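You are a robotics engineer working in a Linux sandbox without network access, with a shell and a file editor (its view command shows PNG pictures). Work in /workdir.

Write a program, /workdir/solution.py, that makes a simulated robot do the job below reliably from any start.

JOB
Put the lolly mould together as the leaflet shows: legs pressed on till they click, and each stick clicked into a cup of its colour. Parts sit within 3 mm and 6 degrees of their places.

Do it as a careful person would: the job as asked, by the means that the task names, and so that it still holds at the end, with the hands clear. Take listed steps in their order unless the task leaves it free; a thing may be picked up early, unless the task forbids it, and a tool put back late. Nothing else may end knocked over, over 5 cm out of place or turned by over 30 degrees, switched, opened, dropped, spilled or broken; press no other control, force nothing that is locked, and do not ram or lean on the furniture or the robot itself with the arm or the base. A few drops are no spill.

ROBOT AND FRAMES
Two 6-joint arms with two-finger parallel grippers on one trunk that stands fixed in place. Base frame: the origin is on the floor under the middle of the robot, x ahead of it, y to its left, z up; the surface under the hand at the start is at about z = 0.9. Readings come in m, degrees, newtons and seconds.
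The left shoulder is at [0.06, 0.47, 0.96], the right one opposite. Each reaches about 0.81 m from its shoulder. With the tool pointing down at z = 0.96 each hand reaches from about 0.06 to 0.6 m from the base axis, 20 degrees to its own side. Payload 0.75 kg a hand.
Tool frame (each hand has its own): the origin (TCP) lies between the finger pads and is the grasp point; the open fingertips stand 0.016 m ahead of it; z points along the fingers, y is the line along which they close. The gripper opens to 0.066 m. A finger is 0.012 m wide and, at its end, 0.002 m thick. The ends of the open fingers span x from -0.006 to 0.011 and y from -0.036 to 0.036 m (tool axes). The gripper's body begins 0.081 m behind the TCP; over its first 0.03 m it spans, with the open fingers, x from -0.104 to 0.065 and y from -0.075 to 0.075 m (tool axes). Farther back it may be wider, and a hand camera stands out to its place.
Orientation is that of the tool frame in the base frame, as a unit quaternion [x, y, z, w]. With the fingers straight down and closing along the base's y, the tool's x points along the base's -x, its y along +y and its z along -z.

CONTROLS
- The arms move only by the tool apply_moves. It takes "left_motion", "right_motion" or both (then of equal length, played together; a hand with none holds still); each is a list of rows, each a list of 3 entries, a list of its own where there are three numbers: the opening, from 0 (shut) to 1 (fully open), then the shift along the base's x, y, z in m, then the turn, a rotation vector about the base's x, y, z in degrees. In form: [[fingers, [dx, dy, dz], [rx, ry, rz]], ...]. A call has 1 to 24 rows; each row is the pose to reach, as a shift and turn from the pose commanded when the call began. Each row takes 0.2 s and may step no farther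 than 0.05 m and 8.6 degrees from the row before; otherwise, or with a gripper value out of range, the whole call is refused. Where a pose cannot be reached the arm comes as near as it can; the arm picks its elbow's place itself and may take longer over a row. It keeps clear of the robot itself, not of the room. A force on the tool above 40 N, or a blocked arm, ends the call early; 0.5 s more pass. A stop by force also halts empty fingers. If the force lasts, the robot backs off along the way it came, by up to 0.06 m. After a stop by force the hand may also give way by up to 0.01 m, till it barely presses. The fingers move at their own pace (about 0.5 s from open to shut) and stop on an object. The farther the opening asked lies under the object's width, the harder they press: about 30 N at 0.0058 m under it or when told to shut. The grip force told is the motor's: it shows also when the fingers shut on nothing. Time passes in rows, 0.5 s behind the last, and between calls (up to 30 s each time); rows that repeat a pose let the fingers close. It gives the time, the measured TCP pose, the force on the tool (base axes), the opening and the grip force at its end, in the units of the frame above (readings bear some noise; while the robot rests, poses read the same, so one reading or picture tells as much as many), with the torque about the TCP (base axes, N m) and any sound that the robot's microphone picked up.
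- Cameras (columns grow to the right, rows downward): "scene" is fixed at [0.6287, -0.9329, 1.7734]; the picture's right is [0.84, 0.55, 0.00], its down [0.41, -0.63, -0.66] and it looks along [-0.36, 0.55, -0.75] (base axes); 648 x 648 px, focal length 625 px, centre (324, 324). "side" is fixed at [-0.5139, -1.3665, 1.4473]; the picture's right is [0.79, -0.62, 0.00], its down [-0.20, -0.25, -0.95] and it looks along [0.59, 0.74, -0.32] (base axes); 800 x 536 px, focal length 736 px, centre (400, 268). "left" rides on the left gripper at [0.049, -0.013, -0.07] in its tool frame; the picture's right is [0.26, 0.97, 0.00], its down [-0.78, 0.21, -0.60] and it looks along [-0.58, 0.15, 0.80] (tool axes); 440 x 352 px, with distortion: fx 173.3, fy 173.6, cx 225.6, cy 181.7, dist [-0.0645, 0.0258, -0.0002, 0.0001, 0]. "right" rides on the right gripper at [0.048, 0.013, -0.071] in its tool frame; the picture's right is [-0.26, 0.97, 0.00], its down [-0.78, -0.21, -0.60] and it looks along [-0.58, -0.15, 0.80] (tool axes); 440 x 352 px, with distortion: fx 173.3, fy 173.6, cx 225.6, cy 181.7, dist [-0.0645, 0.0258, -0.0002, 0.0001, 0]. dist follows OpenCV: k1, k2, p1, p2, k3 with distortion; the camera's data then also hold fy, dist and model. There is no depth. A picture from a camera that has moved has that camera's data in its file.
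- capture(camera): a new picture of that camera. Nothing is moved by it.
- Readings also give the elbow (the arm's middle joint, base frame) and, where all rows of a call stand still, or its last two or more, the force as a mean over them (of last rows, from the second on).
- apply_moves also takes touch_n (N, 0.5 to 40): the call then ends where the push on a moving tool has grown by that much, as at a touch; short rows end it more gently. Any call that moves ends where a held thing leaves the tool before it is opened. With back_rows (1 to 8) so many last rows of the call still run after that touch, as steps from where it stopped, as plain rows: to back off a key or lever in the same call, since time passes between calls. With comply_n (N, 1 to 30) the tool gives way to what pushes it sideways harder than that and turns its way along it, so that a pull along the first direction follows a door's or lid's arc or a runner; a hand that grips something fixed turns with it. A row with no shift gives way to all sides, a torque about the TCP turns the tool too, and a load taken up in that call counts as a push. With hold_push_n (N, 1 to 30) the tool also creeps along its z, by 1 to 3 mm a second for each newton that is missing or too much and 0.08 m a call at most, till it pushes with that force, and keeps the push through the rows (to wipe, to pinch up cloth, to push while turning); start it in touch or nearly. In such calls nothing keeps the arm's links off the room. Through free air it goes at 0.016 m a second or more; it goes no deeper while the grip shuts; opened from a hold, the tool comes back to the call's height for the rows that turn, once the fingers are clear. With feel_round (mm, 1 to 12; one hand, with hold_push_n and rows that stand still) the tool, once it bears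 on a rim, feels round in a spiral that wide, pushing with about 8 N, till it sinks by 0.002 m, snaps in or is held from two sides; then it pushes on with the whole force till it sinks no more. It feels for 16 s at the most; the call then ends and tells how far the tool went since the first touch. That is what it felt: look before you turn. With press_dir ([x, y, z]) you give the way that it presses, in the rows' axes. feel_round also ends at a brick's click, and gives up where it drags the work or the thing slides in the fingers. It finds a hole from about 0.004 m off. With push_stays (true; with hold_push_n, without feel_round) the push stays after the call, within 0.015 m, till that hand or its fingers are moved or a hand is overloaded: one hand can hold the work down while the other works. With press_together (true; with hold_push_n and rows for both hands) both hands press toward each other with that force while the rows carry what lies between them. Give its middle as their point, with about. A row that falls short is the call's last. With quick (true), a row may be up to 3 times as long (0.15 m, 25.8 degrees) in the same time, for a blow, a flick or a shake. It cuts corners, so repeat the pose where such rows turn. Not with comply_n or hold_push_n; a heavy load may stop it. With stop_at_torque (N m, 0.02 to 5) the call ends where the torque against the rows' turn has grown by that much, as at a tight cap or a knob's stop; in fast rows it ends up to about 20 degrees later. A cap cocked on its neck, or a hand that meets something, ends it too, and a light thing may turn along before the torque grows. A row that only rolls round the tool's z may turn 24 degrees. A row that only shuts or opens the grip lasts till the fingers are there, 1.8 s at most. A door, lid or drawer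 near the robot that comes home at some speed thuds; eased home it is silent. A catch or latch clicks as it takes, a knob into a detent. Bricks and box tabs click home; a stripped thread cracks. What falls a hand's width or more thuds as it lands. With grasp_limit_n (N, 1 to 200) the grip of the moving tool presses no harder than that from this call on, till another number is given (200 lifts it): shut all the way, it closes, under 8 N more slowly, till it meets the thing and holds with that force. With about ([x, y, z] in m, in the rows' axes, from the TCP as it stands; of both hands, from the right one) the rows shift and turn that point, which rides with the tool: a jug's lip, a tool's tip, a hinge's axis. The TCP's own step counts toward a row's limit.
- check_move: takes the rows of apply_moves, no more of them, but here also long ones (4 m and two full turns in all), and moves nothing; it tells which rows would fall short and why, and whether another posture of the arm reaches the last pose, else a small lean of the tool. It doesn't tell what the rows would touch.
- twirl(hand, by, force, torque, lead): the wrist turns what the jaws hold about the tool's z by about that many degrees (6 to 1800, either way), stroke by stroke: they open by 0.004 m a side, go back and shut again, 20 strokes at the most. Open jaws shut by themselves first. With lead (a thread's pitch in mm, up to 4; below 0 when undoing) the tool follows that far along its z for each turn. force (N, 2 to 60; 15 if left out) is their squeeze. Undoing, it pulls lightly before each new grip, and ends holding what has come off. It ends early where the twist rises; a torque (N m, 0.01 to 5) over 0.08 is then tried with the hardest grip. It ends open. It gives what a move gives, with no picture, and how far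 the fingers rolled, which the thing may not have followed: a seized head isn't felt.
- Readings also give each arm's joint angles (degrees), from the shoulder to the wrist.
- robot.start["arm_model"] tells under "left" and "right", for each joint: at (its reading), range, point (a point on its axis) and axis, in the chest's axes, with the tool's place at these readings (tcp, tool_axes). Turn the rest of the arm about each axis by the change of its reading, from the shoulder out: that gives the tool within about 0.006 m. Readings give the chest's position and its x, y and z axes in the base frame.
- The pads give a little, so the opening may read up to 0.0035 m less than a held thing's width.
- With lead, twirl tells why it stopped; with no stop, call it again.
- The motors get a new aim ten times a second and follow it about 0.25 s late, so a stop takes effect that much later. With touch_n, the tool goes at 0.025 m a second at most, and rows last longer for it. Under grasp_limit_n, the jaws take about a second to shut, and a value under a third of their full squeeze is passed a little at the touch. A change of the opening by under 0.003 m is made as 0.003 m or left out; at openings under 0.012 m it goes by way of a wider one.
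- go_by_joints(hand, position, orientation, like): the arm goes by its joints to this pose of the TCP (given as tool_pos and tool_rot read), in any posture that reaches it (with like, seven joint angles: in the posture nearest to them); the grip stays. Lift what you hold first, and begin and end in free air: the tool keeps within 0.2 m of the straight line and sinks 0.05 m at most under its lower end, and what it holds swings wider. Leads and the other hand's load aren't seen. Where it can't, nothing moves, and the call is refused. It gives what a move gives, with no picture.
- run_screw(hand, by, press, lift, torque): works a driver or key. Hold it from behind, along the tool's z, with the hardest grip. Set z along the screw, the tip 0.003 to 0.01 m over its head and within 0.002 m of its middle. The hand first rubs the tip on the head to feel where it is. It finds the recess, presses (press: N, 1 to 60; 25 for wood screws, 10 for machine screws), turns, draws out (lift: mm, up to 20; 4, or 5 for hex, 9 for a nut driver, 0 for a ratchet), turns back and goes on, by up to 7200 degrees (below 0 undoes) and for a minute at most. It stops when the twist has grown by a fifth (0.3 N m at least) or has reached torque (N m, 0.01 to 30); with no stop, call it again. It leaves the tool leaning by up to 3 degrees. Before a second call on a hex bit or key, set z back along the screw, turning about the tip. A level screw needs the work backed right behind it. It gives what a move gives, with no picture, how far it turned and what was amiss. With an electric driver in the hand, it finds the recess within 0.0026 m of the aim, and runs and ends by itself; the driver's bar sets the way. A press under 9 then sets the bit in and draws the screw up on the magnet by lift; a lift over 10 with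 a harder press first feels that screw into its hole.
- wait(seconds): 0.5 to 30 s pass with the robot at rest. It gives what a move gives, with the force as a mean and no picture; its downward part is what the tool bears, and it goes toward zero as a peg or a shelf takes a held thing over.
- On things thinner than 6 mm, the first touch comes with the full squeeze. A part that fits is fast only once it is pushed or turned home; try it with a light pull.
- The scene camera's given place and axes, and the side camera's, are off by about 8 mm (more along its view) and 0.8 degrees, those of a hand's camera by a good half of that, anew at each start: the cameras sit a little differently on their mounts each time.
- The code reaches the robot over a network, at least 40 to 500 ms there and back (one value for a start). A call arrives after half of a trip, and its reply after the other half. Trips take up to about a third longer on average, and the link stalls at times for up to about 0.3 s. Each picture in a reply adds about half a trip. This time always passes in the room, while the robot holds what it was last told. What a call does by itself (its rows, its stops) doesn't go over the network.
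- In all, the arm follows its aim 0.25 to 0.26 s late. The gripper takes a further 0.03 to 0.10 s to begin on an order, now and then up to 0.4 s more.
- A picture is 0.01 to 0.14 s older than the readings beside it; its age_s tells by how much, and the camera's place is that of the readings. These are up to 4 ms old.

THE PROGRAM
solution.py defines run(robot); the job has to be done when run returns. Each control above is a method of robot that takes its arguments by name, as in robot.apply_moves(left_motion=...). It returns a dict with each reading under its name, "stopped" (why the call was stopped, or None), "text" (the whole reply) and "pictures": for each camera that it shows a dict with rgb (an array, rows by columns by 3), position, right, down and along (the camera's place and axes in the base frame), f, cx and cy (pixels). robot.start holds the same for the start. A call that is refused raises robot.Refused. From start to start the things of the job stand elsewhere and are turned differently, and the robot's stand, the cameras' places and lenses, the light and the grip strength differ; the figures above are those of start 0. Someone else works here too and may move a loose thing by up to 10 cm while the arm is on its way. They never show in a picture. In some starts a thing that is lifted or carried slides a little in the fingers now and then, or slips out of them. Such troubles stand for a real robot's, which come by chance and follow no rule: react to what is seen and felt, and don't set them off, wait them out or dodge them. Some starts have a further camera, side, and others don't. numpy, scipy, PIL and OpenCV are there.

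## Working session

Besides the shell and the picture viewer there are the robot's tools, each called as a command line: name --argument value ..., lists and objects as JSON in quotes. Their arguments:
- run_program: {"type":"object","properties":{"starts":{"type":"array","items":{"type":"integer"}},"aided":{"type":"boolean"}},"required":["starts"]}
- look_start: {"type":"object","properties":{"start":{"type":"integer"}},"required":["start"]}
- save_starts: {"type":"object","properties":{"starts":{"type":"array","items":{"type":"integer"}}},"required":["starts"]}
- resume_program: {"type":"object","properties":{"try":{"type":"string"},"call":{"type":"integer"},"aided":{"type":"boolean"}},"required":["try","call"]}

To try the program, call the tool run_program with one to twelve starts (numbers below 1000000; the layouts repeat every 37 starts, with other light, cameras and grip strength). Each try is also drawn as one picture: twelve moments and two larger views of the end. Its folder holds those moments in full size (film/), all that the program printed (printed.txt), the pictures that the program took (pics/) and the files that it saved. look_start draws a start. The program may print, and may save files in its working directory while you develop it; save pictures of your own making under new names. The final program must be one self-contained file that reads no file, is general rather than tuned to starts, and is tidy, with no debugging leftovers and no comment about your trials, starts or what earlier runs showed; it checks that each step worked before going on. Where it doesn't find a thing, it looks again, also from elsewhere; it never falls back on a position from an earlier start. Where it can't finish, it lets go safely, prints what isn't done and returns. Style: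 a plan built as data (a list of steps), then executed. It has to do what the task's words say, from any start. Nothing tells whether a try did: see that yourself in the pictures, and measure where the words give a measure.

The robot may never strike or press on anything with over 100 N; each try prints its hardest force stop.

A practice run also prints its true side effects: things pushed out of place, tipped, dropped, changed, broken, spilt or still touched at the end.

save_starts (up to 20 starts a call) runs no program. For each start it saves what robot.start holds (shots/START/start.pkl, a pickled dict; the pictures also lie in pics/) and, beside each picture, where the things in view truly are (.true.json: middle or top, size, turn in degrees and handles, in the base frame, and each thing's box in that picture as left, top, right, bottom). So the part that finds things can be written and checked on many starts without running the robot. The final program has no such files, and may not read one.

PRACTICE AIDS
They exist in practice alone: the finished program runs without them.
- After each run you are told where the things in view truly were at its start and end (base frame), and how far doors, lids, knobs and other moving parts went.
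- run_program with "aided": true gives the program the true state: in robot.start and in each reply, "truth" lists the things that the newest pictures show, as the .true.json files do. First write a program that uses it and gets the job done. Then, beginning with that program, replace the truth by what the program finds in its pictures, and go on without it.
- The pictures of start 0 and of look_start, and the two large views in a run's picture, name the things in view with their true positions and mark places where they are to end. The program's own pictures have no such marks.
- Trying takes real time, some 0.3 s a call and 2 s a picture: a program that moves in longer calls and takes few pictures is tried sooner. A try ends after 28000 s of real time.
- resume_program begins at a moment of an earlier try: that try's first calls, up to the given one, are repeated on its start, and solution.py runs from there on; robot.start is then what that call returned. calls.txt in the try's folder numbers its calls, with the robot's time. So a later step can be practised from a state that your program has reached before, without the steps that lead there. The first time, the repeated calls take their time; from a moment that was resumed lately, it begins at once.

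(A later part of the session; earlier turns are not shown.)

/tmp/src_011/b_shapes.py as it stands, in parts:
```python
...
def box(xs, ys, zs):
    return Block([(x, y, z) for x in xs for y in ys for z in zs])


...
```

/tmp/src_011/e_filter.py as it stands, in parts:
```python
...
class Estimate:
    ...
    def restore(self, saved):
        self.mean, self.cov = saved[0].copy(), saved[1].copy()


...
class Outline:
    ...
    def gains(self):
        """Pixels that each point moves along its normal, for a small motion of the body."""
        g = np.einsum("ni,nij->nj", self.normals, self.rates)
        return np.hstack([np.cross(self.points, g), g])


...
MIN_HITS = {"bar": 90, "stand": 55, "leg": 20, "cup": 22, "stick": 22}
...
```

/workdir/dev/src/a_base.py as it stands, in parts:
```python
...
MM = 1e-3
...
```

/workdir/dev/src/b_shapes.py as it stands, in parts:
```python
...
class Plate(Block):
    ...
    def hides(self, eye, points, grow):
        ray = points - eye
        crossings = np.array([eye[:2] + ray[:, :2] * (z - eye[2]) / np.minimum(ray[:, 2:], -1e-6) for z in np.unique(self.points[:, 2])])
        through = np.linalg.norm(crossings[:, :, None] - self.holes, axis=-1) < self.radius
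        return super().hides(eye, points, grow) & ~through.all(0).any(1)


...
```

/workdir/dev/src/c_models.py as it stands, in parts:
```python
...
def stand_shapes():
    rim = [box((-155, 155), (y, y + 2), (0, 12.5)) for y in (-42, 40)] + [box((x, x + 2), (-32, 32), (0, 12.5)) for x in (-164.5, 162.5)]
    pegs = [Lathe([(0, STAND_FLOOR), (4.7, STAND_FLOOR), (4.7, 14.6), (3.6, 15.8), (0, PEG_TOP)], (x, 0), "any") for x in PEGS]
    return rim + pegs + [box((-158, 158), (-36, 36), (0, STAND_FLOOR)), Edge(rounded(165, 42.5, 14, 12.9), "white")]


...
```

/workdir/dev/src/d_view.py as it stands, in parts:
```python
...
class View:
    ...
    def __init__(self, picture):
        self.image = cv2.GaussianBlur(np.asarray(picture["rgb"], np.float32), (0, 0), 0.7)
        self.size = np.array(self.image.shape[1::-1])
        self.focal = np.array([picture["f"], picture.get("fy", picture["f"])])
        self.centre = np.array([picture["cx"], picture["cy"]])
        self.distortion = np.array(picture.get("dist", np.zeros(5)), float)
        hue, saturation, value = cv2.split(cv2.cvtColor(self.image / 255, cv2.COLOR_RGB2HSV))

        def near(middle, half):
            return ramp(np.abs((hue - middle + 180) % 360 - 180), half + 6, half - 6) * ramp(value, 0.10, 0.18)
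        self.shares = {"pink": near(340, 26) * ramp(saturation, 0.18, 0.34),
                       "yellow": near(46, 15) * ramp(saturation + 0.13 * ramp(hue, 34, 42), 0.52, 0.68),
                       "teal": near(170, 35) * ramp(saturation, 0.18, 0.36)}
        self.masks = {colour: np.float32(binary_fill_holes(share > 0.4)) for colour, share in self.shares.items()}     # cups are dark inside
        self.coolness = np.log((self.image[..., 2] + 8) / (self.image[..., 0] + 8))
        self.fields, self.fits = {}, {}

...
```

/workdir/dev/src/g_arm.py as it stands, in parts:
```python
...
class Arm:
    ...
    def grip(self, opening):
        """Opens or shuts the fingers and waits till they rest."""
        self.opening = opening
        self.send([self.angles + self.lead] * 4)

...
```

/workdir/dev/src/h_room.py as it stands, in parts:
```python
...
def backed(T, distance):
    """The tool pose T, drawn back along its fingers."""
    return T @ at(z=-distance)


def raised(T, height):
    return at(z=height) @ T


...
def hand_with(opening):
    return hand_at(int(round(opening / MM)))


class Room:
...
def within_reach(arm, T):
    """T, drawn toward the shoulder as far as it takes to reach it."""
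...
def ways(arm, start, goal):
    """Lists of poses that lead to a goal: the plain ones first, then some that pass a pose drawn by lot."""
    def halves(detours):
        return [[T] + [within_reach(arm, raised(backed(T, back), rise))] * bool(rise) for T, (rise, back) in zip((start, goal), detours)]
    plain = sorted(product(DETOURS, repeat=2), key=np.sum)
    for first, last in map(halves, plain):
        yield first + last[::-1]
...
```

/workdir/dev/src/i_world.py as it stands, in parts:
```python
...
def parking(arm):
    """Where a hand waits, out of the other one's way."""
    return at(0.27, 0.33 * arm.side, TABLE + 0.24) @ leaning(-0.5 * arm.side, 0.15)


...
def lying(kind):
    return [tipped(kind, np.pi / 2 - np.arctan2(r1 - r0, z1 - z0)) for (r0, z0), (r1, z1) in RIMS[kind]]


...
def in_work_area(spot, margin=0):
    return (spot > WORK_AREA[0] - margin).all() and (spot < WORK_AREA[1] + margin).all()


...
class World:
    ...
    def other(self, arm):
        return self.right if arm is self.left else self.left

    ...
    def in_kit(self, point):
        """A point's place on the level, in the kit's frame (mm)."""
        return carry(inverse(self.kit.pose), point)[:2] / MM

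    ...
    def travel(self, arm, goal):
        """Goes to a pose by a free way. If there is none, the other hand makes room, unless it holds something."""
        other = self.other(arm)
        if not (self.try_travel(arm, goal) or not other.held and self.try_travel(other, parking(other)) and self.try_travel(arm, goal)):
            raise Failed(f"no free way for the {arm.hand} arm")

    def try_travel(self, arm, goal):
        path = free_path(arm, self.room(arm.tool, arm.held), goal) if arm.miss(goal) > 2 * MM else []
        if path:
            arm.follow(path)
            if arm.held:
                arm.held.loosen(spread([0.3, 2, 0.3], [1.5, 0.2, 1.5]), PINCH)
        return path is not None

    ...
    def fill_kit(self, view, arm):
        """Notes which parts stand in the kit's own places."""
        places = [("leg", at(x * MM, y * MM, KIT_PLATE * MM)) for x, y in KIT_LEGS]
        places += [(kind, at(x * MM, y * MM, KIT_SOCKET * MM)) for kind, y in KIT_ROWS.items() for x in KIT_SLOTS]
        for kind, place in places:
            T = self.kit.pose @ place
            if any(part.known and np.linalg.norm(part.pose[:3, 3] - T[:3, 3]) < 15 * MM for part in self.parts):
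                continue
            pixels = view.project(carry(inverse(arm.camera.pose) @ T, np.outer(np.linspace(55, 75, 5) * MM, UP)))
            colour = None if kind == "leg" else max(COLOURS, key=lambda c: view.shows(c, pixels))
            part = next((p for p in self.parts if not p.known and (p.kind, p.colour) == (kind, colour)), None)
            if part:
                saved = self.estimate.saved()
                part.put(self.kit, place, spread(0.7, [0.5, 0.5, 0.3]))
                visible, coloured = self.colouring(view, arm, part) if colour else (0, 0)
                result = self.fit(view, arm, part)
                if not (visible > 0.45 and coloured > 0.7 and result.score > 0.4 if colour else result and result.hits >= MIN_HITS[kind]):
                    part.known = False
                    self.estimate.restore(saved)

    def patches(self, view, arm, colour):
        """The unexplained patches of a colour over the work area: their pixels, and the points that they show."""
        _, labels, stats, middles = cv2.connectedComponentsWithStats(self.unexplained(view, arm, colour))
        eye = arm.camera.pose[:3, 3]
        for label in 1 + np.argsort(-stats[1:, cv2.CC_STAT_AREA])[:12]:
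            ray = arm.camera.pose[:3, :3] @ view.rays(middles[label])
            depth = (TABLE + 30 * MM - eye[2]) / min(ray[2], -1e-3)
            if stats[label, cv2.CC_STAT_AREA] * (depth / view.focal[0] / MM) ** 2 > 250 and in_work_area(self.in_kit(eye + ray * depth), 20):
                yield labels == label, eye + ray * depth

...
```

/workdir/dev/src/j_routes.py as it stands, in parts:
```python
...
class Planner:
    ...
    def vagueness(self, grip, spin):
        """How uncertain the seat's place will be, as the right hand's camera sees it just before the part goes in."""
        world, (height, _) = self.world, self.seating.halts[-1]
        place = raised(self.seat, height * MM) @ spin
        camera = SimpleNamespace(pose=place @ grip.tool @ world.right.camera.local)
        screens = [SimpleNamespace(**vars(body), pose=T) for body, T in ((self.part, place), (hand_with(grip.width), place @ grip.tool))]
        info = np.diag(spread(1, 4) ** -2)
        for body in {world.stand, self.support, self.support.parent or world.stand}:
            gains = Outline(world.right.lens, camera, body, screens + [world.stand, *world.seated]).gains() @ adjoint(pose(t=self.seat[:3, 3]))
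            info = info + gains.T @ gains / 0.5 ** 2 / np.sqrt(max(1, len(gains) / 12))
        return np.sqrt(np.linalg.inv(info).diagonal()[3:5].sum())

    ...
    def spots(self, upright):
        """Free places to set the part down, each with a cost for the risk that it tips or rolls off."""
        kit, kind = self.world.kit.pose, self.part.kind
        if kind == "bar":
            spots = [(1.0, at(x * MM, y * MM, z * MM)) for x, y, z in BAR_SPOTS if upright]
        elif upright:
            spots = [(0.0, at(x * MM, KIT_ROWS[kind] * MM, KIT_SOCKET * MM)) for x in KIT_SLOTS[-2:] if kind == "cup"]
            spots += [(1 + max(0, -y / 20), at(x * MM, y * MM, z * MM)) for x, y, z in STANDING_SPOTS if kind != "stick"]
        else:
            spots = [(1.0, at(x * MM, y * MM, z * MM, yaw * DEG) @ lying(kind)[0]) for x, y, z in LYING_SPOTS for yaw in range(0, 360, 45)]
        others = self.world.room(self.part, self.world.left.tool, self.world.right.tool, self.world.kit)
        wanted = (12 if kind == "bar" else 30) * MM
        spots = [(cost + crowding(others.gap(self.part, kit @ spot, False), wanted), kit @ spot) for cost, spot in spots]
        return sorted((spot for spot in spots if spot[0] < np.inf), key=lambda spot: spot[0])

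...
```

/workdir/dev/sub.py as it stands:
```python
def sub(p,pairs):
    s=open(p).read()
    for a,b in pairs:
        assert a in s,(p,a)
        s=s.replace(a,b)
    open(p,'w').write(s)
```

```bash
cd /workdir/dev; python3 - <<'E'
from sub import sub
sub('src/b_shapes.py',[('''        crossings = np.array([eye[:2] + ray[:, :2] * (z - eye[2]) / np.minimum(ray[:, 2:], -1e-6) for z in np.unique(self.points[:, 2])])
''','''        slopes = ray[:, :2] / np.minimum(ray[:, 2:], -1e-6)
        crossings = np.array([eye[:2] + slopes * (z - eye[2]) for z in np.unique(self.points[:, 2])])
''')])
sub('src/c_models.py',[('''for y in (-42, 40)] + [box((x, x + 2)''','''for y in (-42, 40)]
    rim += [box((x, x + 2)''')])
sub('src/d_view.py',[('''        self.masks = {colour: np.float32(binary_fill_holes(share > 0.4)) for colour, share in self.shares.items()}     # cups are dark inside
''','''        # Holes are filled because cups are dark inside.
        self.masks = {colour: np.float32(binary_fill_holes(share > 0.4)) for colour, share in self.shares.items()}
''')])
sub('src/h_room.py',[('''    def halves(detours):
        return [[T] + [within_reach(arm, raised(backed(T, back), rise))] * bool(rise) for T, (rise, back) in zip((start, goal), detours)]
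''','''    def halves(detours):
        return [[T, within_reach(arm, raised(backed(T, back), rise))] if rise else [T]
                for T, (rise, back) in zip((start, goal), detours)]
''')])
sub('src/i_world.py',[('''        if not (self.try_travel(arm, goal) or not other.held and self.try_travel(other, parking(other)) and self.try_travel(arm, goal)):
            raise''','''        if self.try_travel(arm, goal):
            return
        if other.held or not self.try_travel(other, parking(other)) or not self.try_travel(arm, goal):
            raise'''),
('''                if not (visible > 0.45 and coloured > 0.7 and result.score > 0.4 if colour else result and result.hits >= MIN_HITS[kind]):
                    part.known = False
                    self.estimate.restore(saved)
''','''                if colour:
                    part.known = visible > 0.45 and coloured > 0.7 and result.score > 0.4
                else:
                    part.known = bool(result) and result.hits >= MIN_HITS[kind]
                if not part.known:
                    self.estimate.restore(saved)
'''),
('''            if stats[label, cv2.CC_STAT_AREA] * (depth / view.focal[0] / MM) ** 2 > 250 and in_work_area(self.in_kit(eye + ray * depth), 20):
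''','''            area = stats[label, cv2.CC_STAT_AREA] * (depth / view.focal[0] / MM) ** 2
            if area > 250 and in_work_area(self.in_kit(eye + ray * depth), 20):
''')])
sub('src/j_routes.py',[('''        screens = [SimpleNamespace(**vars(body), pose=T) for body, T in ((self.part, place), (hand_with(grip.width), place @ grip.tool))]
''','''        moved = (self.part, place), (hand_with(grip.width), place @ grip.tool)
        screens = [SimpleNamespace(**vars(body), pose=T) for body, T in moved] + [world.stand, *world.seated]
'''),
('''body, screens + [world.stand, *world.seated]).gains()''','''body, screens).gains()'''),
('''lying(kind)[0]) for x, y, z in LYING_SPOTS for yaw in range(0, 360, 45)]''','''lying(kind)[0])
                     for x, y, z in LYING_SPOTS for yaw in range(0, 360, 45)]''')])
E
python3 mock.py 27 2>&1 | tail -3; python3 build.py exp=chaos.py
```

```text
27 cpu 75 calls 245 pics 74 robot 554 s []
2205 lines
```

run_program --starts '[115,116,117,118,119,120,121,122]' --aided true

```text
start 115: the program ran to its end; ended at 1377 s after 496 calls; force stops 0; side effects: none; picture: runs/018_start115/film.png
truly, at the start (base frame, m): mould stand middle [0.374, -0.23, 0.908], turned -89.0 degrees; holder bar middle [0.306, 0.17, 0.919], turned -90.0 degrees; lolly cup middle [0.427, 0.2, 0.943], turned -90.0 degrees; lolly cup middle [0.289, -0.082, 0.939], turned 164.0 degrees; lolly cup middle [0.427, 0.32, 0.943], turned -90.0 degrees; lolly cup middle [0.427, 0.14, 0.943], turned -90.0 degrees; lolly cup middle [0.427, 0.26, 0.943], turned -90.0 degrees; lolly cup middle [0.427, 0.08, 0.943], turned -90.0 degrees; stand leg middle [0.303, 0.361, 0.955], turned -90.0 degrees; stand leg middle [0.303, -0.021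, 0.955], turned -90.0 degrees; lolly stick middle [0.367, 0.08, 0.951], turned -90.0 degrees; lolly stick middle [0.367, 0.26, 0.951], turned -90.0 degrees; lolly stick middle [0.367, 0.14, 0.951], turned -90.0 degrees; lolly stick middle [0.367, 0.32, 0.951], turned -90.0 degrees; lolly stick middle [0.367, 0.02, 0.951], turned -90.0 degrees; lolly stick middle [0.367, 0.2, 0.951], turned -90.0 degrees
truly, at the end (base frame, m): mould stand middle [0.375, -0.234, 0.908], turned -88.0 degrees; holder bar middle [0.375, -0.233, 0.991], turned -88.0 degrees; lolly cup middle [0.376, -0.255, 0.971], turned -55.0 degrees; lolly cup middle [0.372, -0.169, 0.971], turned 154.0 degrees; lolly cup middle [0.374, -0.21, 0.971], turned -73.0 degrees; lolly cup middle [0.372, -0.123, 0.971], turned -71.0 degrees; lolly cup middle [0.378, -0.299, 0.971], turned -54.0 degrees; lolly cup middle [0.378, -0.343, 0.971], turned -146.0 degrees; stand leg middle [0.38, -0.38, 0.953], turned 110.0 degrees; stand leg middle [0.369, -0.088, 0.953], turned -137.0 degrees; lolly stick middle [0.372, -0.123, 1.006], turned -103.0 degrees; lolly stick middle [0.378, -0.299, 1.006], turned 140.0 degrees; lolly stick middle [0.378, -0.343, 1.006], turned -118.0 degrees; lolly stick middle [0.376, -0.255, 1.006], turned -148.0 degrees; lolly stick middle [0.373, -0.169, 1.006], turned -102.0 degrees; lolly stick middle [0.374, -0.21, 1.006], turned -103.0 degrees
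leg at 146 mm: a part has slipped out of the fingers
leg at -146 mm: the leg is not where it was
leg at -146 mm: no leg can be brought to its place
pink cup at 22 mm: a part has slipped out of the fingers
pink stick at 22 mm: a part has slipped out of the fingers
pink stick at 22 mm: the pink stick is not where it was
The mould is put together.
calls 496 robot s 1376.8 real s 2568

start 116: the program ran to its end; ended at 1329 s after 496 calls; force stops 0; side effects: none; picture: runs/018_start116/film.png
truly, at the start (base frame, m): mould stand middle [0.416, -0.168, 0.908], turned -90.0 degrees; holder bar middle [0.356, 0.27, 0.919], turned -90.0 degrees; lolly cup middle [0.477, 0.3, 0.943], turned -90.0 degrees; lolly cup middle [0.477, 0.12, 0.943], turned -90.0 degrees; lolly cup middle [0.477, 0.42, 0.943], turned -90.0 degrees; lolly cup middle [0.477, 0.24, 0.943], turned -90.0 degrees; lolly cup middle [0.477, 0.36, 0.943], turned -90.0 degrees; lolly cup middle [0.299, 0.084, 0.939], turned -3.0 degrees; stand leg middle [0.353, 0.461, 0.955], turned -90.0 degrees; stand leg middle [0.353, 0.079, 0.955], turned -90.0 degrees; lolly stick middle [0.417, 0.18, 0.951], turned -90.0 degrees; lolly stick middle [0.417, 0.36, 0.951], turned -90.0 degrees; lolly stick middle [0.417, 0.24, 0.951], turned -90.0 degrees; lolly stick middle [0.417, 0.42, 0.951], turned -90.0 degrees; lolly stick middle [0.321, -0.074, 0.92], turned 133.0 degrees; lolly stick middle [0.417, 0.3, 0.951], turned -90.0 degrees
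truly, at the end (base frame, m): mould stand middle [0.415, -0.163, 0.908], turned -90.0 degrees; holder bar middle [0.414, -0.162, 0.991], turned -90.0 degrees; lolly cup middle [0.416, -0.184, 0.971], turned -119.0 degrees; lolly cup middle [0.415, -0.095, 0.971], turned -121.0 degrees; lolly cup middle [0.415, -0.14, 0.971], turned -150.0 degrees; lolly cup middle [0.416, -0.051, 0.971], turned 72.0 degrees; lolly cup middle [0.415, -0.227, 0.971], turned -108.0 degrees; lolly cup middle [0.413, -0.273, 0.971], turned -34.0 degrees; stand leg middle [0.416, -0.017, 0.953], turned -101.0 degrees; stand leg middle [0.414, -0.309, 0.953], turned 120.0 degrees; lolly stick middle [0.416, -0.051, 1.006], turned 134.0 degrees; lolly stick middle [0.415, -0.227, 1.006], turned 104.0 degrees; lolly stick middle [0.413, -0.273, 1.006], turned 59.0 degrees; lolly stick middle [0.416, -0.184, 1.006], turned -106.0 degrees; lolly stick middle [0.415, -0.095, 1.006], turned 91.0 degrees; lolly stick middle [0.415, -0.14, 1.006], turned 136.0 degrees
leg at -146 mm: a part has slipped out of the fingers
pink cup at -110 mm: a part has slipped out of the fingers
yellow stick at -66 mm: the stand is not where it was
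teal stick at -22 mm: a part has slipped out of the fingers
The mould is put together.
calls 496 robot s 1329.2 real s 2382

start 117: the program ran to its end; ended at 1047 s after 459 calls; force stops 0; side effects: none; picture: runs/018_start117/film.png
truly, at the start (base frame, m): mould stand middle [0.427, -0.324, 0.908], turned -94.0 degrees; holder bar middle [0.342, 0.071, 0.919], turned -87.0 degrees; lolly cup middle [0.462, 0.106, 0.943], turned -87.0 degrees; lolly cup middle [0.317, -0.188, 0.939], turned -27.0 degrees; lolly cup middle [0.456, 0.226, 0.943], turned -87.0 degrees; lolly cup middle [0.465, 0.046, 0.943], turned -87.0 degrees; lolly cup middle [0.459, 0.166, 0.943], turned -87.0 degrees; lolly cup middle [0.467, -0.014, 0.943], turned -87.0 degrees; stand leg middle [0.331, 0.262, 0.955], turned -87.0 degrees; stand leg middle [0.348, -0.12, 0.955], turned -87.0 degrees; lolly stick middle [0.317, -0.253, 0.92], turned 137.0 degrees; lolly stick middle [0.399, 0.164, 0.951], turned -87.0 degrees; lolly stick middle [0.405, 0.044, 0.951], turned -87.0 degrees; lolly stick middle [0.397, 0.223, 0.951], turned -87.0 degrees; lolly stick middle [0.41, -0.076, 0.951], turned -87.0 degrees; lolly stick middle [0.402, 0.104, 0.951], turned -87.0 degrees
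truly, at the end (base frame, m): mould stand middle [0.427, -0.322, 0.908], turned -95.0 degrees; holder bar middle [0.427, -0.322, 0.991], turned -95.0 degrees; lolly cup middle [0.426, -0.344, 0.971], turned -124.0 degrees; lolly cup middle [0.433, -0.255, 0.971], turned -32.0 degrees; lolly cup middle [0.429, -0.3, 0.971], turned -141.0 degrees; lolly cup middle [0.436, -0.211, 0.971], turned -122.0 degrees; lolly cup middle [0.419, -0.386, 0.971], turned -73.0 degrees; lolly cup middle [0.417, -0.43, 0.971], turned -156.0 degrees; stand leg middle [0.44, -0.177, 0.953], turned 86.0 degrees; stand leg middle [0.414, -0.468, 0.953], turned 145.0 degrees; lolly stick middle [0.436, -0.211, 1.006], turned 115.0 degrees; lolly stick middle [0.419, -0.386, 1.006], turned -155.0 degrees; lolly stick middle [0.417, -0.43, 1.006], turned -140.0 degrees; lolly stick middle [0.426, -0.344, 1.006], turned 83.0 degrees; lolly stick middle [0.433, -0.255, 1.006], turned -110.0 degrees; lolly stick middle [0.429, -0.3, 1.006], turned -125.0 degrees
leg at -146 mm: a part has slipped out of the fingers
teal cup at 110 mm: a part has slipped out of the fingers
teal stick at -22 mm: the stand is not where it was
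pink stick at 22 mm: a part has slipped out of the fingers
pink stick at 22 mm: the fingers missed the pink stick
The mould is put together.
calls 459 robot s 1047.0 real s 2004

start 118: the program ran to its end; ended at 963 s after 421 calls; force stops 0; side effects: whisk was pushed out of place; picture: runs/018_start118/film.png
truly, at the start (base frame, m): mould stand middle [0.363, -0.198, 0.908], turned -93.0 degrees; holder bar middle [0.28, 0.233, 0.919], turned -90.0 degrees; lolly cup middle [0.401, 0.263, 0.943], turned -90.0 degrees; lolly cup middle [0.401, 0.083, 0.943], turned -90.0 degrees; lolly cup middle [0.4, 0.383, 0.943], turned -90.0 degrees; lolly cup middle [0.401, 0.203, 0.943], turned -90.0 degrees; lolly cup middle [0.4, 0.323, 0.943], turned -90.0 degrees; lolly cup middle [0.401, 0.143, 0.943], turned -90.0 degrees; stand leg middle [0.276, 0.424, 0.955], turned -90.0 degrees; stand leg middle [0.277, 0.042, 0.955], turned -90.0 degrees; lolly stick middle [0.341, 0.143, 0.951], turned -90.0 degrees; lolly stick middle [0.34, 0.323, 0.951], turned -90.0 degrees; lolly stick middle [0.341, 0.203, 0.951], turned -90.0 degrees; lolly stick middle [0.34, 0.383, 0.951], turned -90.0 degrees; lolly stick middle [0.341, 0.083, 0.951], turned -90.0 degrees; lolly stick middle [0.341, 0.263, 0.951], turned -90.0 degrees
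truly, at the end (base frame, m): mould stand middle [0.368, -0.2, 0.908], turned -95.0 degrees; holder bar middle [0.369, -0.199, 0.991], turned -95.0 degrees; lolly cup middle [0.368, -0.221, 0.971], turned -140.0 degrees; lolly cup middle [0.375, -0.132, 0.971], turned -125.0 degrees; lolly cup middle [0.371, -0.178, 0.971], turned 129.0 degrees; lolly cup middle [0.378, -0.088, 0.971], turned -123.0 degrees; lolly cup middle [0.364, -0.264, 0.971], turned -110.0 degrees; lolly cup middle [0.36, -0.308, 0.971], turned 174.0 degrees; stand leg middle [0.38, -0.054, 0.953], turned -125.0 degrees; stand leg middle [0.357, -0.345, 0.953], turned 130.0 degrees; lolly stick middle [0.378, -0.088, 1.006], turned -124.0 degrees; lolly stick middle [0.364, -0.264, 1.006], turned 87.0 degrees; lolly stick middle [0.36, -0.308, 1.006], turned -125.0 degrees; lolly stick middle [0.368, -0.221, 1.006], turned -109.0 degrees; lolly stick middle [0.375, -0.132, 1.006], turned -110.0 degrees; lolly stick middle [0.371, -0.178, 1.006], turned 131.0 degrees
teal cup at 110 mm: the stand is not where it was
teal cup at -22 mm: a part has slipped out of the fingers
teal cup at -22 mm: the fingers missed the teal cup
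teal cup at -22 mm: the teal cup is not where it was
yellow stick at 66 mm: a part has slipped out of the fingers
The mould is put together.
calls 421 robot s 962.8 real s 1893

start 119: the program ran to its end; ended at 1336 s after 547 calls; force stops 0; side effects: whisk was pushed out of place; picture: runs/018_start119/film.png
truly, at the start (base frame, m): mould stand middle [0.423, -0.196, 0.908], turned -86.0 degrees; holder bar middle [0.344, 0.233, 0.919], turned -90.0 degrees; lolly cup middle [0.465, 0.264, 0.943], turned -90.0 degrees; lolly cup middle [0.466, 0.084, 0.943], turned -90.0 degrees; lolly cup middle [0.464, 0.384, 0.943], turned -90.0 degrees; lolly cup middle [0.536, 0.208, 0.939], turned -171.0 degrees; lolly cup middle [0.465, 0.324, 0.943], turned -90.0 degrees; lolly cup middle [0.466, 0.144, 0.943], turned -90.0 degrees; stand leg middle [0.34, 0.424, 0.955], turned -90.0 degrees; stand leg middle [0.342, 0.042, 0.955], turned -90.0 degrees; lolly stick middle [0.406, 0.144, 0.951], turned -90.0 degrees; lolly stick middle [0.405, 0.324, 0.951], turned -90.0 degrees; lolly stick middle [0.405, 0.204, 0.951], turned -90.0 degrees; lolly stick middle [0.404, 0.384, 0.951], turned -90.0 degrees; lolly stick middle [0.306, -0.086, 0.92], turned -66.0 degrees; lolly stick middle [0.405, 0.264, 0.951], turned -90.0 degrees
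truly, at the end (base frame, m): mould stand middle [0.426, -0.195, 0.908], turned -87.0 degrees; holder bar middle [0.427, -0.194, 0.991], turned -87.0 degrees; lolly cup middle [0.429, -0.215, 0.971], turned -116.0 degrees; lolly cup middle [0.431, -0.259, 0.971], turned -34.0 degrees; lolly cup middle [0.426, -0.172, 0.971], turned -146.0 degrees; lolly cup middle [0.419, -0.083, 0.971], turned 151.0 degrees; lolly cup middle [0.424, -0.127, 0.971], turned -163.0 degrees; lolly cup middle [0.434, -0.305, 0.971], turned -159.0 degrees; stand leg middle [0.418, -0.049, 0.953], turned 153.0 degrees; stand leg middle [0.434, -0.341, 0.953], turned 139.0 degrees; lolly stick middle [0.419, -0.083, 1.006], turned -102.0 degrees; lolly stick middle [0.431, -0.259, 1.006], turned 108.0 degrees; lolly stick middle [0.434, -0.305, 1.006], turned 49.0 degrees; lolly stick middle [0.429, -0.215, 1.006], turned -102.0 degrees; lolly stick middle [0.424, -0.127, 1.006], turned 81.0 degrees; lolly stick middle [0.427, -0.172, 1.006], turned 62.0 degrees
bar at 0 mm: a part has slipped out of the fingers
bar at 0 mm: the fingers missed the bar
bar at 0 mm: the bar has slid in the fingers
bar at 0 mm: the bar does not sit in its place
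yellow cup at -66 mm: a part has slipped out of the fingers
yellow cup at 66 mm: the yellow cup has slid in the fingers
yellow cup at 66 mm: the yellow cup has slid in the fingers
teal stick at 110 mm: the fingers missed the teal stick
teal stick at 110 mm: the stand is not where it was
teal stick at -22 mm: a part has slipped out of the fingers
The mould is put together.
calls 547 robot s 1335.8 real s 2407

start 120: the program ran to its end; ended at 1031 s after 591 calls; force stops 0; side effects: lolly stick is still touched; picture: runs/018_start120/film.png
truly, at the start (base frame, m): mould stand middle [0.362, -0.175, 0.908], turned -89.0 degrees; holder bar middle [0.29, 0.227, 0.919], turned -91.0 degrees; lolly cup middle [0.483, 0.201, 0.939], turned -26.0 degrees; lolly cup middle [0.263, -0.027, 0.939], turned 172.0 degrees; lolly cup middle [0.414, 0.375, 0.943], turned -91.0 degrees; lolly cup middle [0.41, 0.195, 0.943], turned -91.0 degrees; lolly cup middle [0.412, 0.315, 0.943], turned -91.0 degrees; lolly cup middle [0.256, -0.146, 0.939], turned 117.0 degrees; stand leg middle [0.29, 0.418, 0.955], turned -91.0 degrees; stand leg middle [0.283, 0.036, 0.955], turned -91.0 degrees; lolly stick middle [0.349, 0.136, 0.951], turned -91.0 degrees; lolly stick middle [0.352, 0.316, 0.951], turned -91.0 degrees; lolly stick middle [0.35, 0.196, 0.951], turned -91.0 degrees; lolly stick middle [0.354, 0.376, 0.951], turned -91.0 degrees; lolly stick middle [0.348, 0.076, 0.951], turned -91.0 degrees; lolly stick middle [0.351, 0.256, 0.951], turned -91.0 degrees
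truly, at the end (base frame, m): mould stand middle [0.359, -0.173, 0.908], turned -89.0 degrees; holder bar middle [0.359, -0.174, 0.991], turned -89.0 degrees; lolly cup middle [0.36, -0.194, 0.971], turned -69.0 degrees; lolly cup middle [0.359, -0.106, 0.971], turned 158.0 degrees; lolly cup middle [0.359, -0.151, 0.971], turned -161.0 degrees; lolly cup middle [0.357, -0.063, 0.971], turned -72.0 degrees; lolly cup middle [0.359, -0.24, 0.971], turned -116.0 degrees; lolly cup middle [0.36, -0.284, 0.971], turned 91.0 degrees; stand leg middle [0.358, -0.027, 0.953], turned -90.0 degrees; stand leg middle [0.361, -0.319, 0.953], turned 121.0 degrees; lolly stick middle [0.357, -0.063, 1.006], turned -120.0 degrees; lolly stick middle [0.359, -0.24, 1.006], turned 151.0 degrees; lolly stick middle [0.36, -0.284, 1.006], turned -110.0 degrees; lolly stick middle [0.36, -0.194, 1.006], turned -105.0 degrees; lolly stick middle [0.359, -0.106, 1.006], turned -105.0 degrees; lolly stick middle [0.136, 0.007, 0.853], turned 106.0 degrees
pink cup at -110 mm: a part has slipped out of the fingers
teal stick at -22 mm: a part has slipped out of the fingers
teal stick at -22 mm: no stick can be brought to its place
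teal stick at -22 mm: no stick can be brought to its place
teal stick at -22 mm: no stick can be brought to its place
teal stick at -22 mm: no stick can be brought to its place
teal stick at -22 mm: no stick can be brought to its place
teal stick at -22 mm: no stick can be brought to its place
teal stick at -22 mm: no stick can be brought to its place
Not done: teal stick at -22 mm
calls 591 robot s 1030.7 real s 2230

start 121: the program ran to its end; ended at 1101 s after 410 calls; force stops 3, the hardest at 46 N; side effects: none; picture: runs/018_start121/film.png
truly, at the start (base frame, m): mould stand middle [0.377, -0.241, 0.908], turned -91.0 degrees; holder bar middle [0.291, 0.177, 0.919], turned -88.0 degrees; lolly cup middle [0.411, 0.212, 0.943], turned -88.0 degrees; lolly cup middle [0.418, 0.032, 0.943], turned -88.0 degrees; lolly cup middle [0.406, 0.331, 0.943], turned -88.0 degrees; lolly cup middle [0.413, 0.152, 0.943], turned -88.0 degrees; lolly cup middle [0.487, 0.148, 0.939], turned -125.0 degrees; lolly cup middle [0.415, 0.092, 0.943], turned -88.0 degrees; stand leg middle [0.281, 0.368, 0.955], turned -88.0 degrees; stand leg middle [0.295, -0.014, 0.955], turned -88.0 degrees; lolly stick middle [0.261, -0.229, 0.921], turned -15.0 degrees; lolly stick middle [0.348, 0.269, 0.951], turned -88.0 degrees; lolly stick middle [0.353, 0.149, 0.951], turned -88.0 degrees; lolly stick middle [0.346, 0.329, 0.951], turned -88.0 degrees; lolly stick middle [0.269, -0.111, 0.921], turned -51.0 degrees; lolly stick middle [0.351, 0.209, 0.951], turned -88.0 degrees
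truly, at the end (base frame, m): mould stand middle [0.385, -0.23, 0.908], turned -89.0 degrees; holder bar middle [0.385, -0.229, 0.991], turned -89.0 degrees; lolly cup middle [0.387, -0.251, 0.971], turned -100.0 degrees; lolly cup middle [0.383, -0.164, 0.971], turned -84.0 degrees; lolly cup middle [0.384, -0.207, 0.971], turned -133.0 degrees; lolly cup middle [0.384, -0.12, 0.971], turned -109.0 degrees; lolly cup middle [0.387, -0.296, 0.971], turned -136.0 degrees; lolly cup middle [0.388, -0.339, 0.971], turned -131.0 degrees; stand leg middle [0.381, -0.084, 0.953], turned -100.0 degrees; stand leg middle [0.388, -0.376, 0.953], turned 122.0 degrees; lolly stick middle [0.272, -0.114, 0.921], turned -173.0 degrees; lolly stick middle [0.387, -0.296, 1.006], turned 151.0 degrees; lolly stick middle [0.388, -0.339, 1.006], turned -119.0 degrees; lolly stick middle [0.345, 0.331, 0.951], turned -88.0 degrees; lolly stick middle [0.383, -0.164, 1.006], turned 158.0 degrees; lolly stick middle [0.384, -0.207, 1.006], turned 136.0 degrees
teal cup at -22 mm: the stand is not where it was
pink stick at -110 mm: a part has slipped out of the fingers
pink stick at -110 mm: no free way for the right arm
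pink stick at -110 mm: no free way for the right arm
pink stick at -110 mm: no free way for the right arm
pink stick at -110 mm: no free way for the right arm
pink stick at -110 mm: no free way for the right arm
pink stick at -110 mm: no free way for the right arm
pink stick at -110 mm: no free way for the right arm
yellow stick at -66 mm: the yellow stick is not where it was
pink stick at 22 mm: no free way for the right arm
pink stick at 22 mm: no free way for the right arm
pink stick at 22 mm: no free way for the right arm
pink stick at 22 mm: no free way for the right arm
pink stick at 22 mm: no free way for the right arm
pink stick at 22 mm: the right arm stopped: stopped in row 2 (right hand): the force on the tool passed its limit at 43 N (the readings are from after the stop); the commanded pose is now the measured one
pink stick at 22 mm: the right arm stopped: stopped in row 4 (right hand): the force on the tool passed its limit at 46 N (the readings are from after the stop); the commanded pose is now the measured one
pink stick at 22 mm: the right arm stopped: stopped in row 4 (right hand): the force on the tool passed its limit at 40 N (the readings are from after the stop); the commanded pose is now the measured one
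Not done: pink stick at -110 mm, pink stick at 22 mm
calls 410 robot s 1101.0 real s 2598

start 122: the program ran to its end; ended at 1713 s after 310 calls; force stops 0; side effects: none; picture: runs/018_start122/film.png
truly, at the start (base frame, m): mould stand middle [0.476, -0.287, 0.908], turned -90.0 degrees; holder bar middle [0.406, 0.12, 0.919], turned -90.0 degrees; lolly cup middle [0.527, 0.15, 0.943], turned -90.0 degrees; lolly cup middle [0.378, -0.295, 0.939], turned 33.0 degrees; lolly cup middle [0.527, 0.27, 0.943], turned -90.0 degrees; lolly cup middle [0.527, 0.09, 0.943], turned -90.0 degrees; lolly cup middle [0.527, 0.21, 0.943], turned -90.0 degrees; lolly cup middle [0.527, 0.03, 0.943], turned -90.0 degrees; stand leg middle [0.403, 0.311, 0.955], turned -90.0 degrees; stand leg middle [0.403, -0.071, 0.955], turned -90.0 degrees; lolly stick middle [0.467, 0.03, 0.951], turned -90.0 degrees; lolly stick middle [0.467, 0.21, 0.951], turned -90.0 degrees; lolly stick middle [0.467, 0.09, 0.951], turned -90.0 degrees; lolly stick middle [0.467, 0.27, 0.951], turned -90.0 degrees; lolly stick middle [0.359, -0.154, 0.921], turned 136.0 degrees; lolly stick middle [0.467, 0.15, 0.951], turned -90.0 degrees
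truly, at the end (base frame, m): mould stand middle [0.475, -0.286, 0.908], turned -91.0 degrees; holder bar middle [0.473, -0.095, 1.006], turned -89.0 degrees; lolly cup middle [0.528, 0.151, 0.943], turned -90.0 degrees; lolly cup middle [0.378, -0.295, 0.939], turned 33.0 degrees; lolly cup middle [0.528, 0.271, 0.943], turned -90.0 degrees; lolly cup middle [0.528, 0.091, 0.943], turned -90.0 degrees; lolly cup middle [0.528, 0.211, 0.943], turned -90.0 degrees; lolly cup middle [0.529, 0.031, 0.943], turned -90.0 degrees; stand leg middle [0.477, -0.14, 0.953], turned -61.0 degrees; stand leg middle [0.473, -0.432, 0.953], turned 149.0 degrees; lolly stick middle [0.469, 0.031, 0.951], turned -90.0 degrees; lolly stick middle [0.468, 0.211, 0.951], turned -90.0 degrees; lolly stick middle [0.469, 0.091, 0.951], turned -90.0 degrees; lolly stick middle [0.468, 0.271, 0.951], turned -90.0 degrees; lolly stick middle [0.359, -0.154, 0.921], turned 136.0 degrees; lolly stick middle [0.468, 0.151, 0.951], turned -90.0 degrees
bar at 0 mm: a part has slipped out of the fingers
bar at 0 mm: no bar can be brought to its place
bar at 0 mm: no bar can be brought to its place
bar at 0 mm: no bar can be brought to its place
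bar at 0 mm: no bar can be brought to its place
bar at 0 mm: no bar can be brought to its place
bar at 0 mm: no bar can be brought to its place
bar at 0 mm: no bar can be brought to its place
Not done: bar at 0 mm, pink cup at -110 mm, teal cup at 110 mm, yellow cup at -66 mm, yellow cup at 66 mm, teal cup at -22 mm, pink cup at 22 mm, pink stick at -110 mm, teal stick at 110 mm, yellow stick at -66 mm, yellow stick at 66 mm, teal stick at -22 mm, pink stick at 22 mm
calls 310 robot s 1712.5 real s 3164
```

```bash
cd /workdir/dev; ls; wc -l src/*; ls ../runs | tail -30
```

```text
ba.py
ba2.py
ba3.py
ba_collect.py
brief.py
build.py
chaos.py
cmp.py
e1.py
exp1.py
exp2.py
explib.py
geo.py
grid.py
hook.py
lib.py
mock.py
mont.py
show.py
src
sub.py
t_bar.py
t_bar2.py
t_barplan.py
t_barplan2.py
t_ctl.py
t_ctl2.py
t_ctl3.py
t_ctl4.py
t_ctl5.py
t_ctl6.py
t_cup.py
t_d47.py
t_d68.py
t_d69.py
t_edge.py
t_face.py
t_find.py
t_fing.py
t_fing2.py
t_fing3.py
t_fing4.py
t_held.py
t_hue.py
t_leaf.py
t_leg.py
t_loose.py
t_mould.py
t_order.py
t_plan.py
t_play.py
t_push.py
t_rel.py
t_seats.py
t_sig.py
t_stick.py
t_stick2.py
t_stick3.py
t_survey.py
t_top.py
t_top2.py
t_world.py
   107 src/a_base.py
   157 src/b_shapes.py
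    89 src/c_models.py
   121 src/d_view.py
   242 src/e_filter.py
    59 src/f_chain.py
   168 src/g_arm.py
   133 src/h_room.py
   400 src/i_world.py
   210 src/j_routes.py
   150 src/k_work.py
   244 src/l_run.py
  2080 total
016_start52
016_start53
016_start54
016_start56
016_start61
016_start64
016_start65
016_start68
016_start69
016_start72
017_start100
017_start101
017_start102
017_start103
017_start104
017_start107
017_start108
017_start110
017_start111
017_start112
017_start113
017_start114
018_start115
018_start116
018_start117
018_start118
018_start119
018_start120
018_start121
018_start122
```

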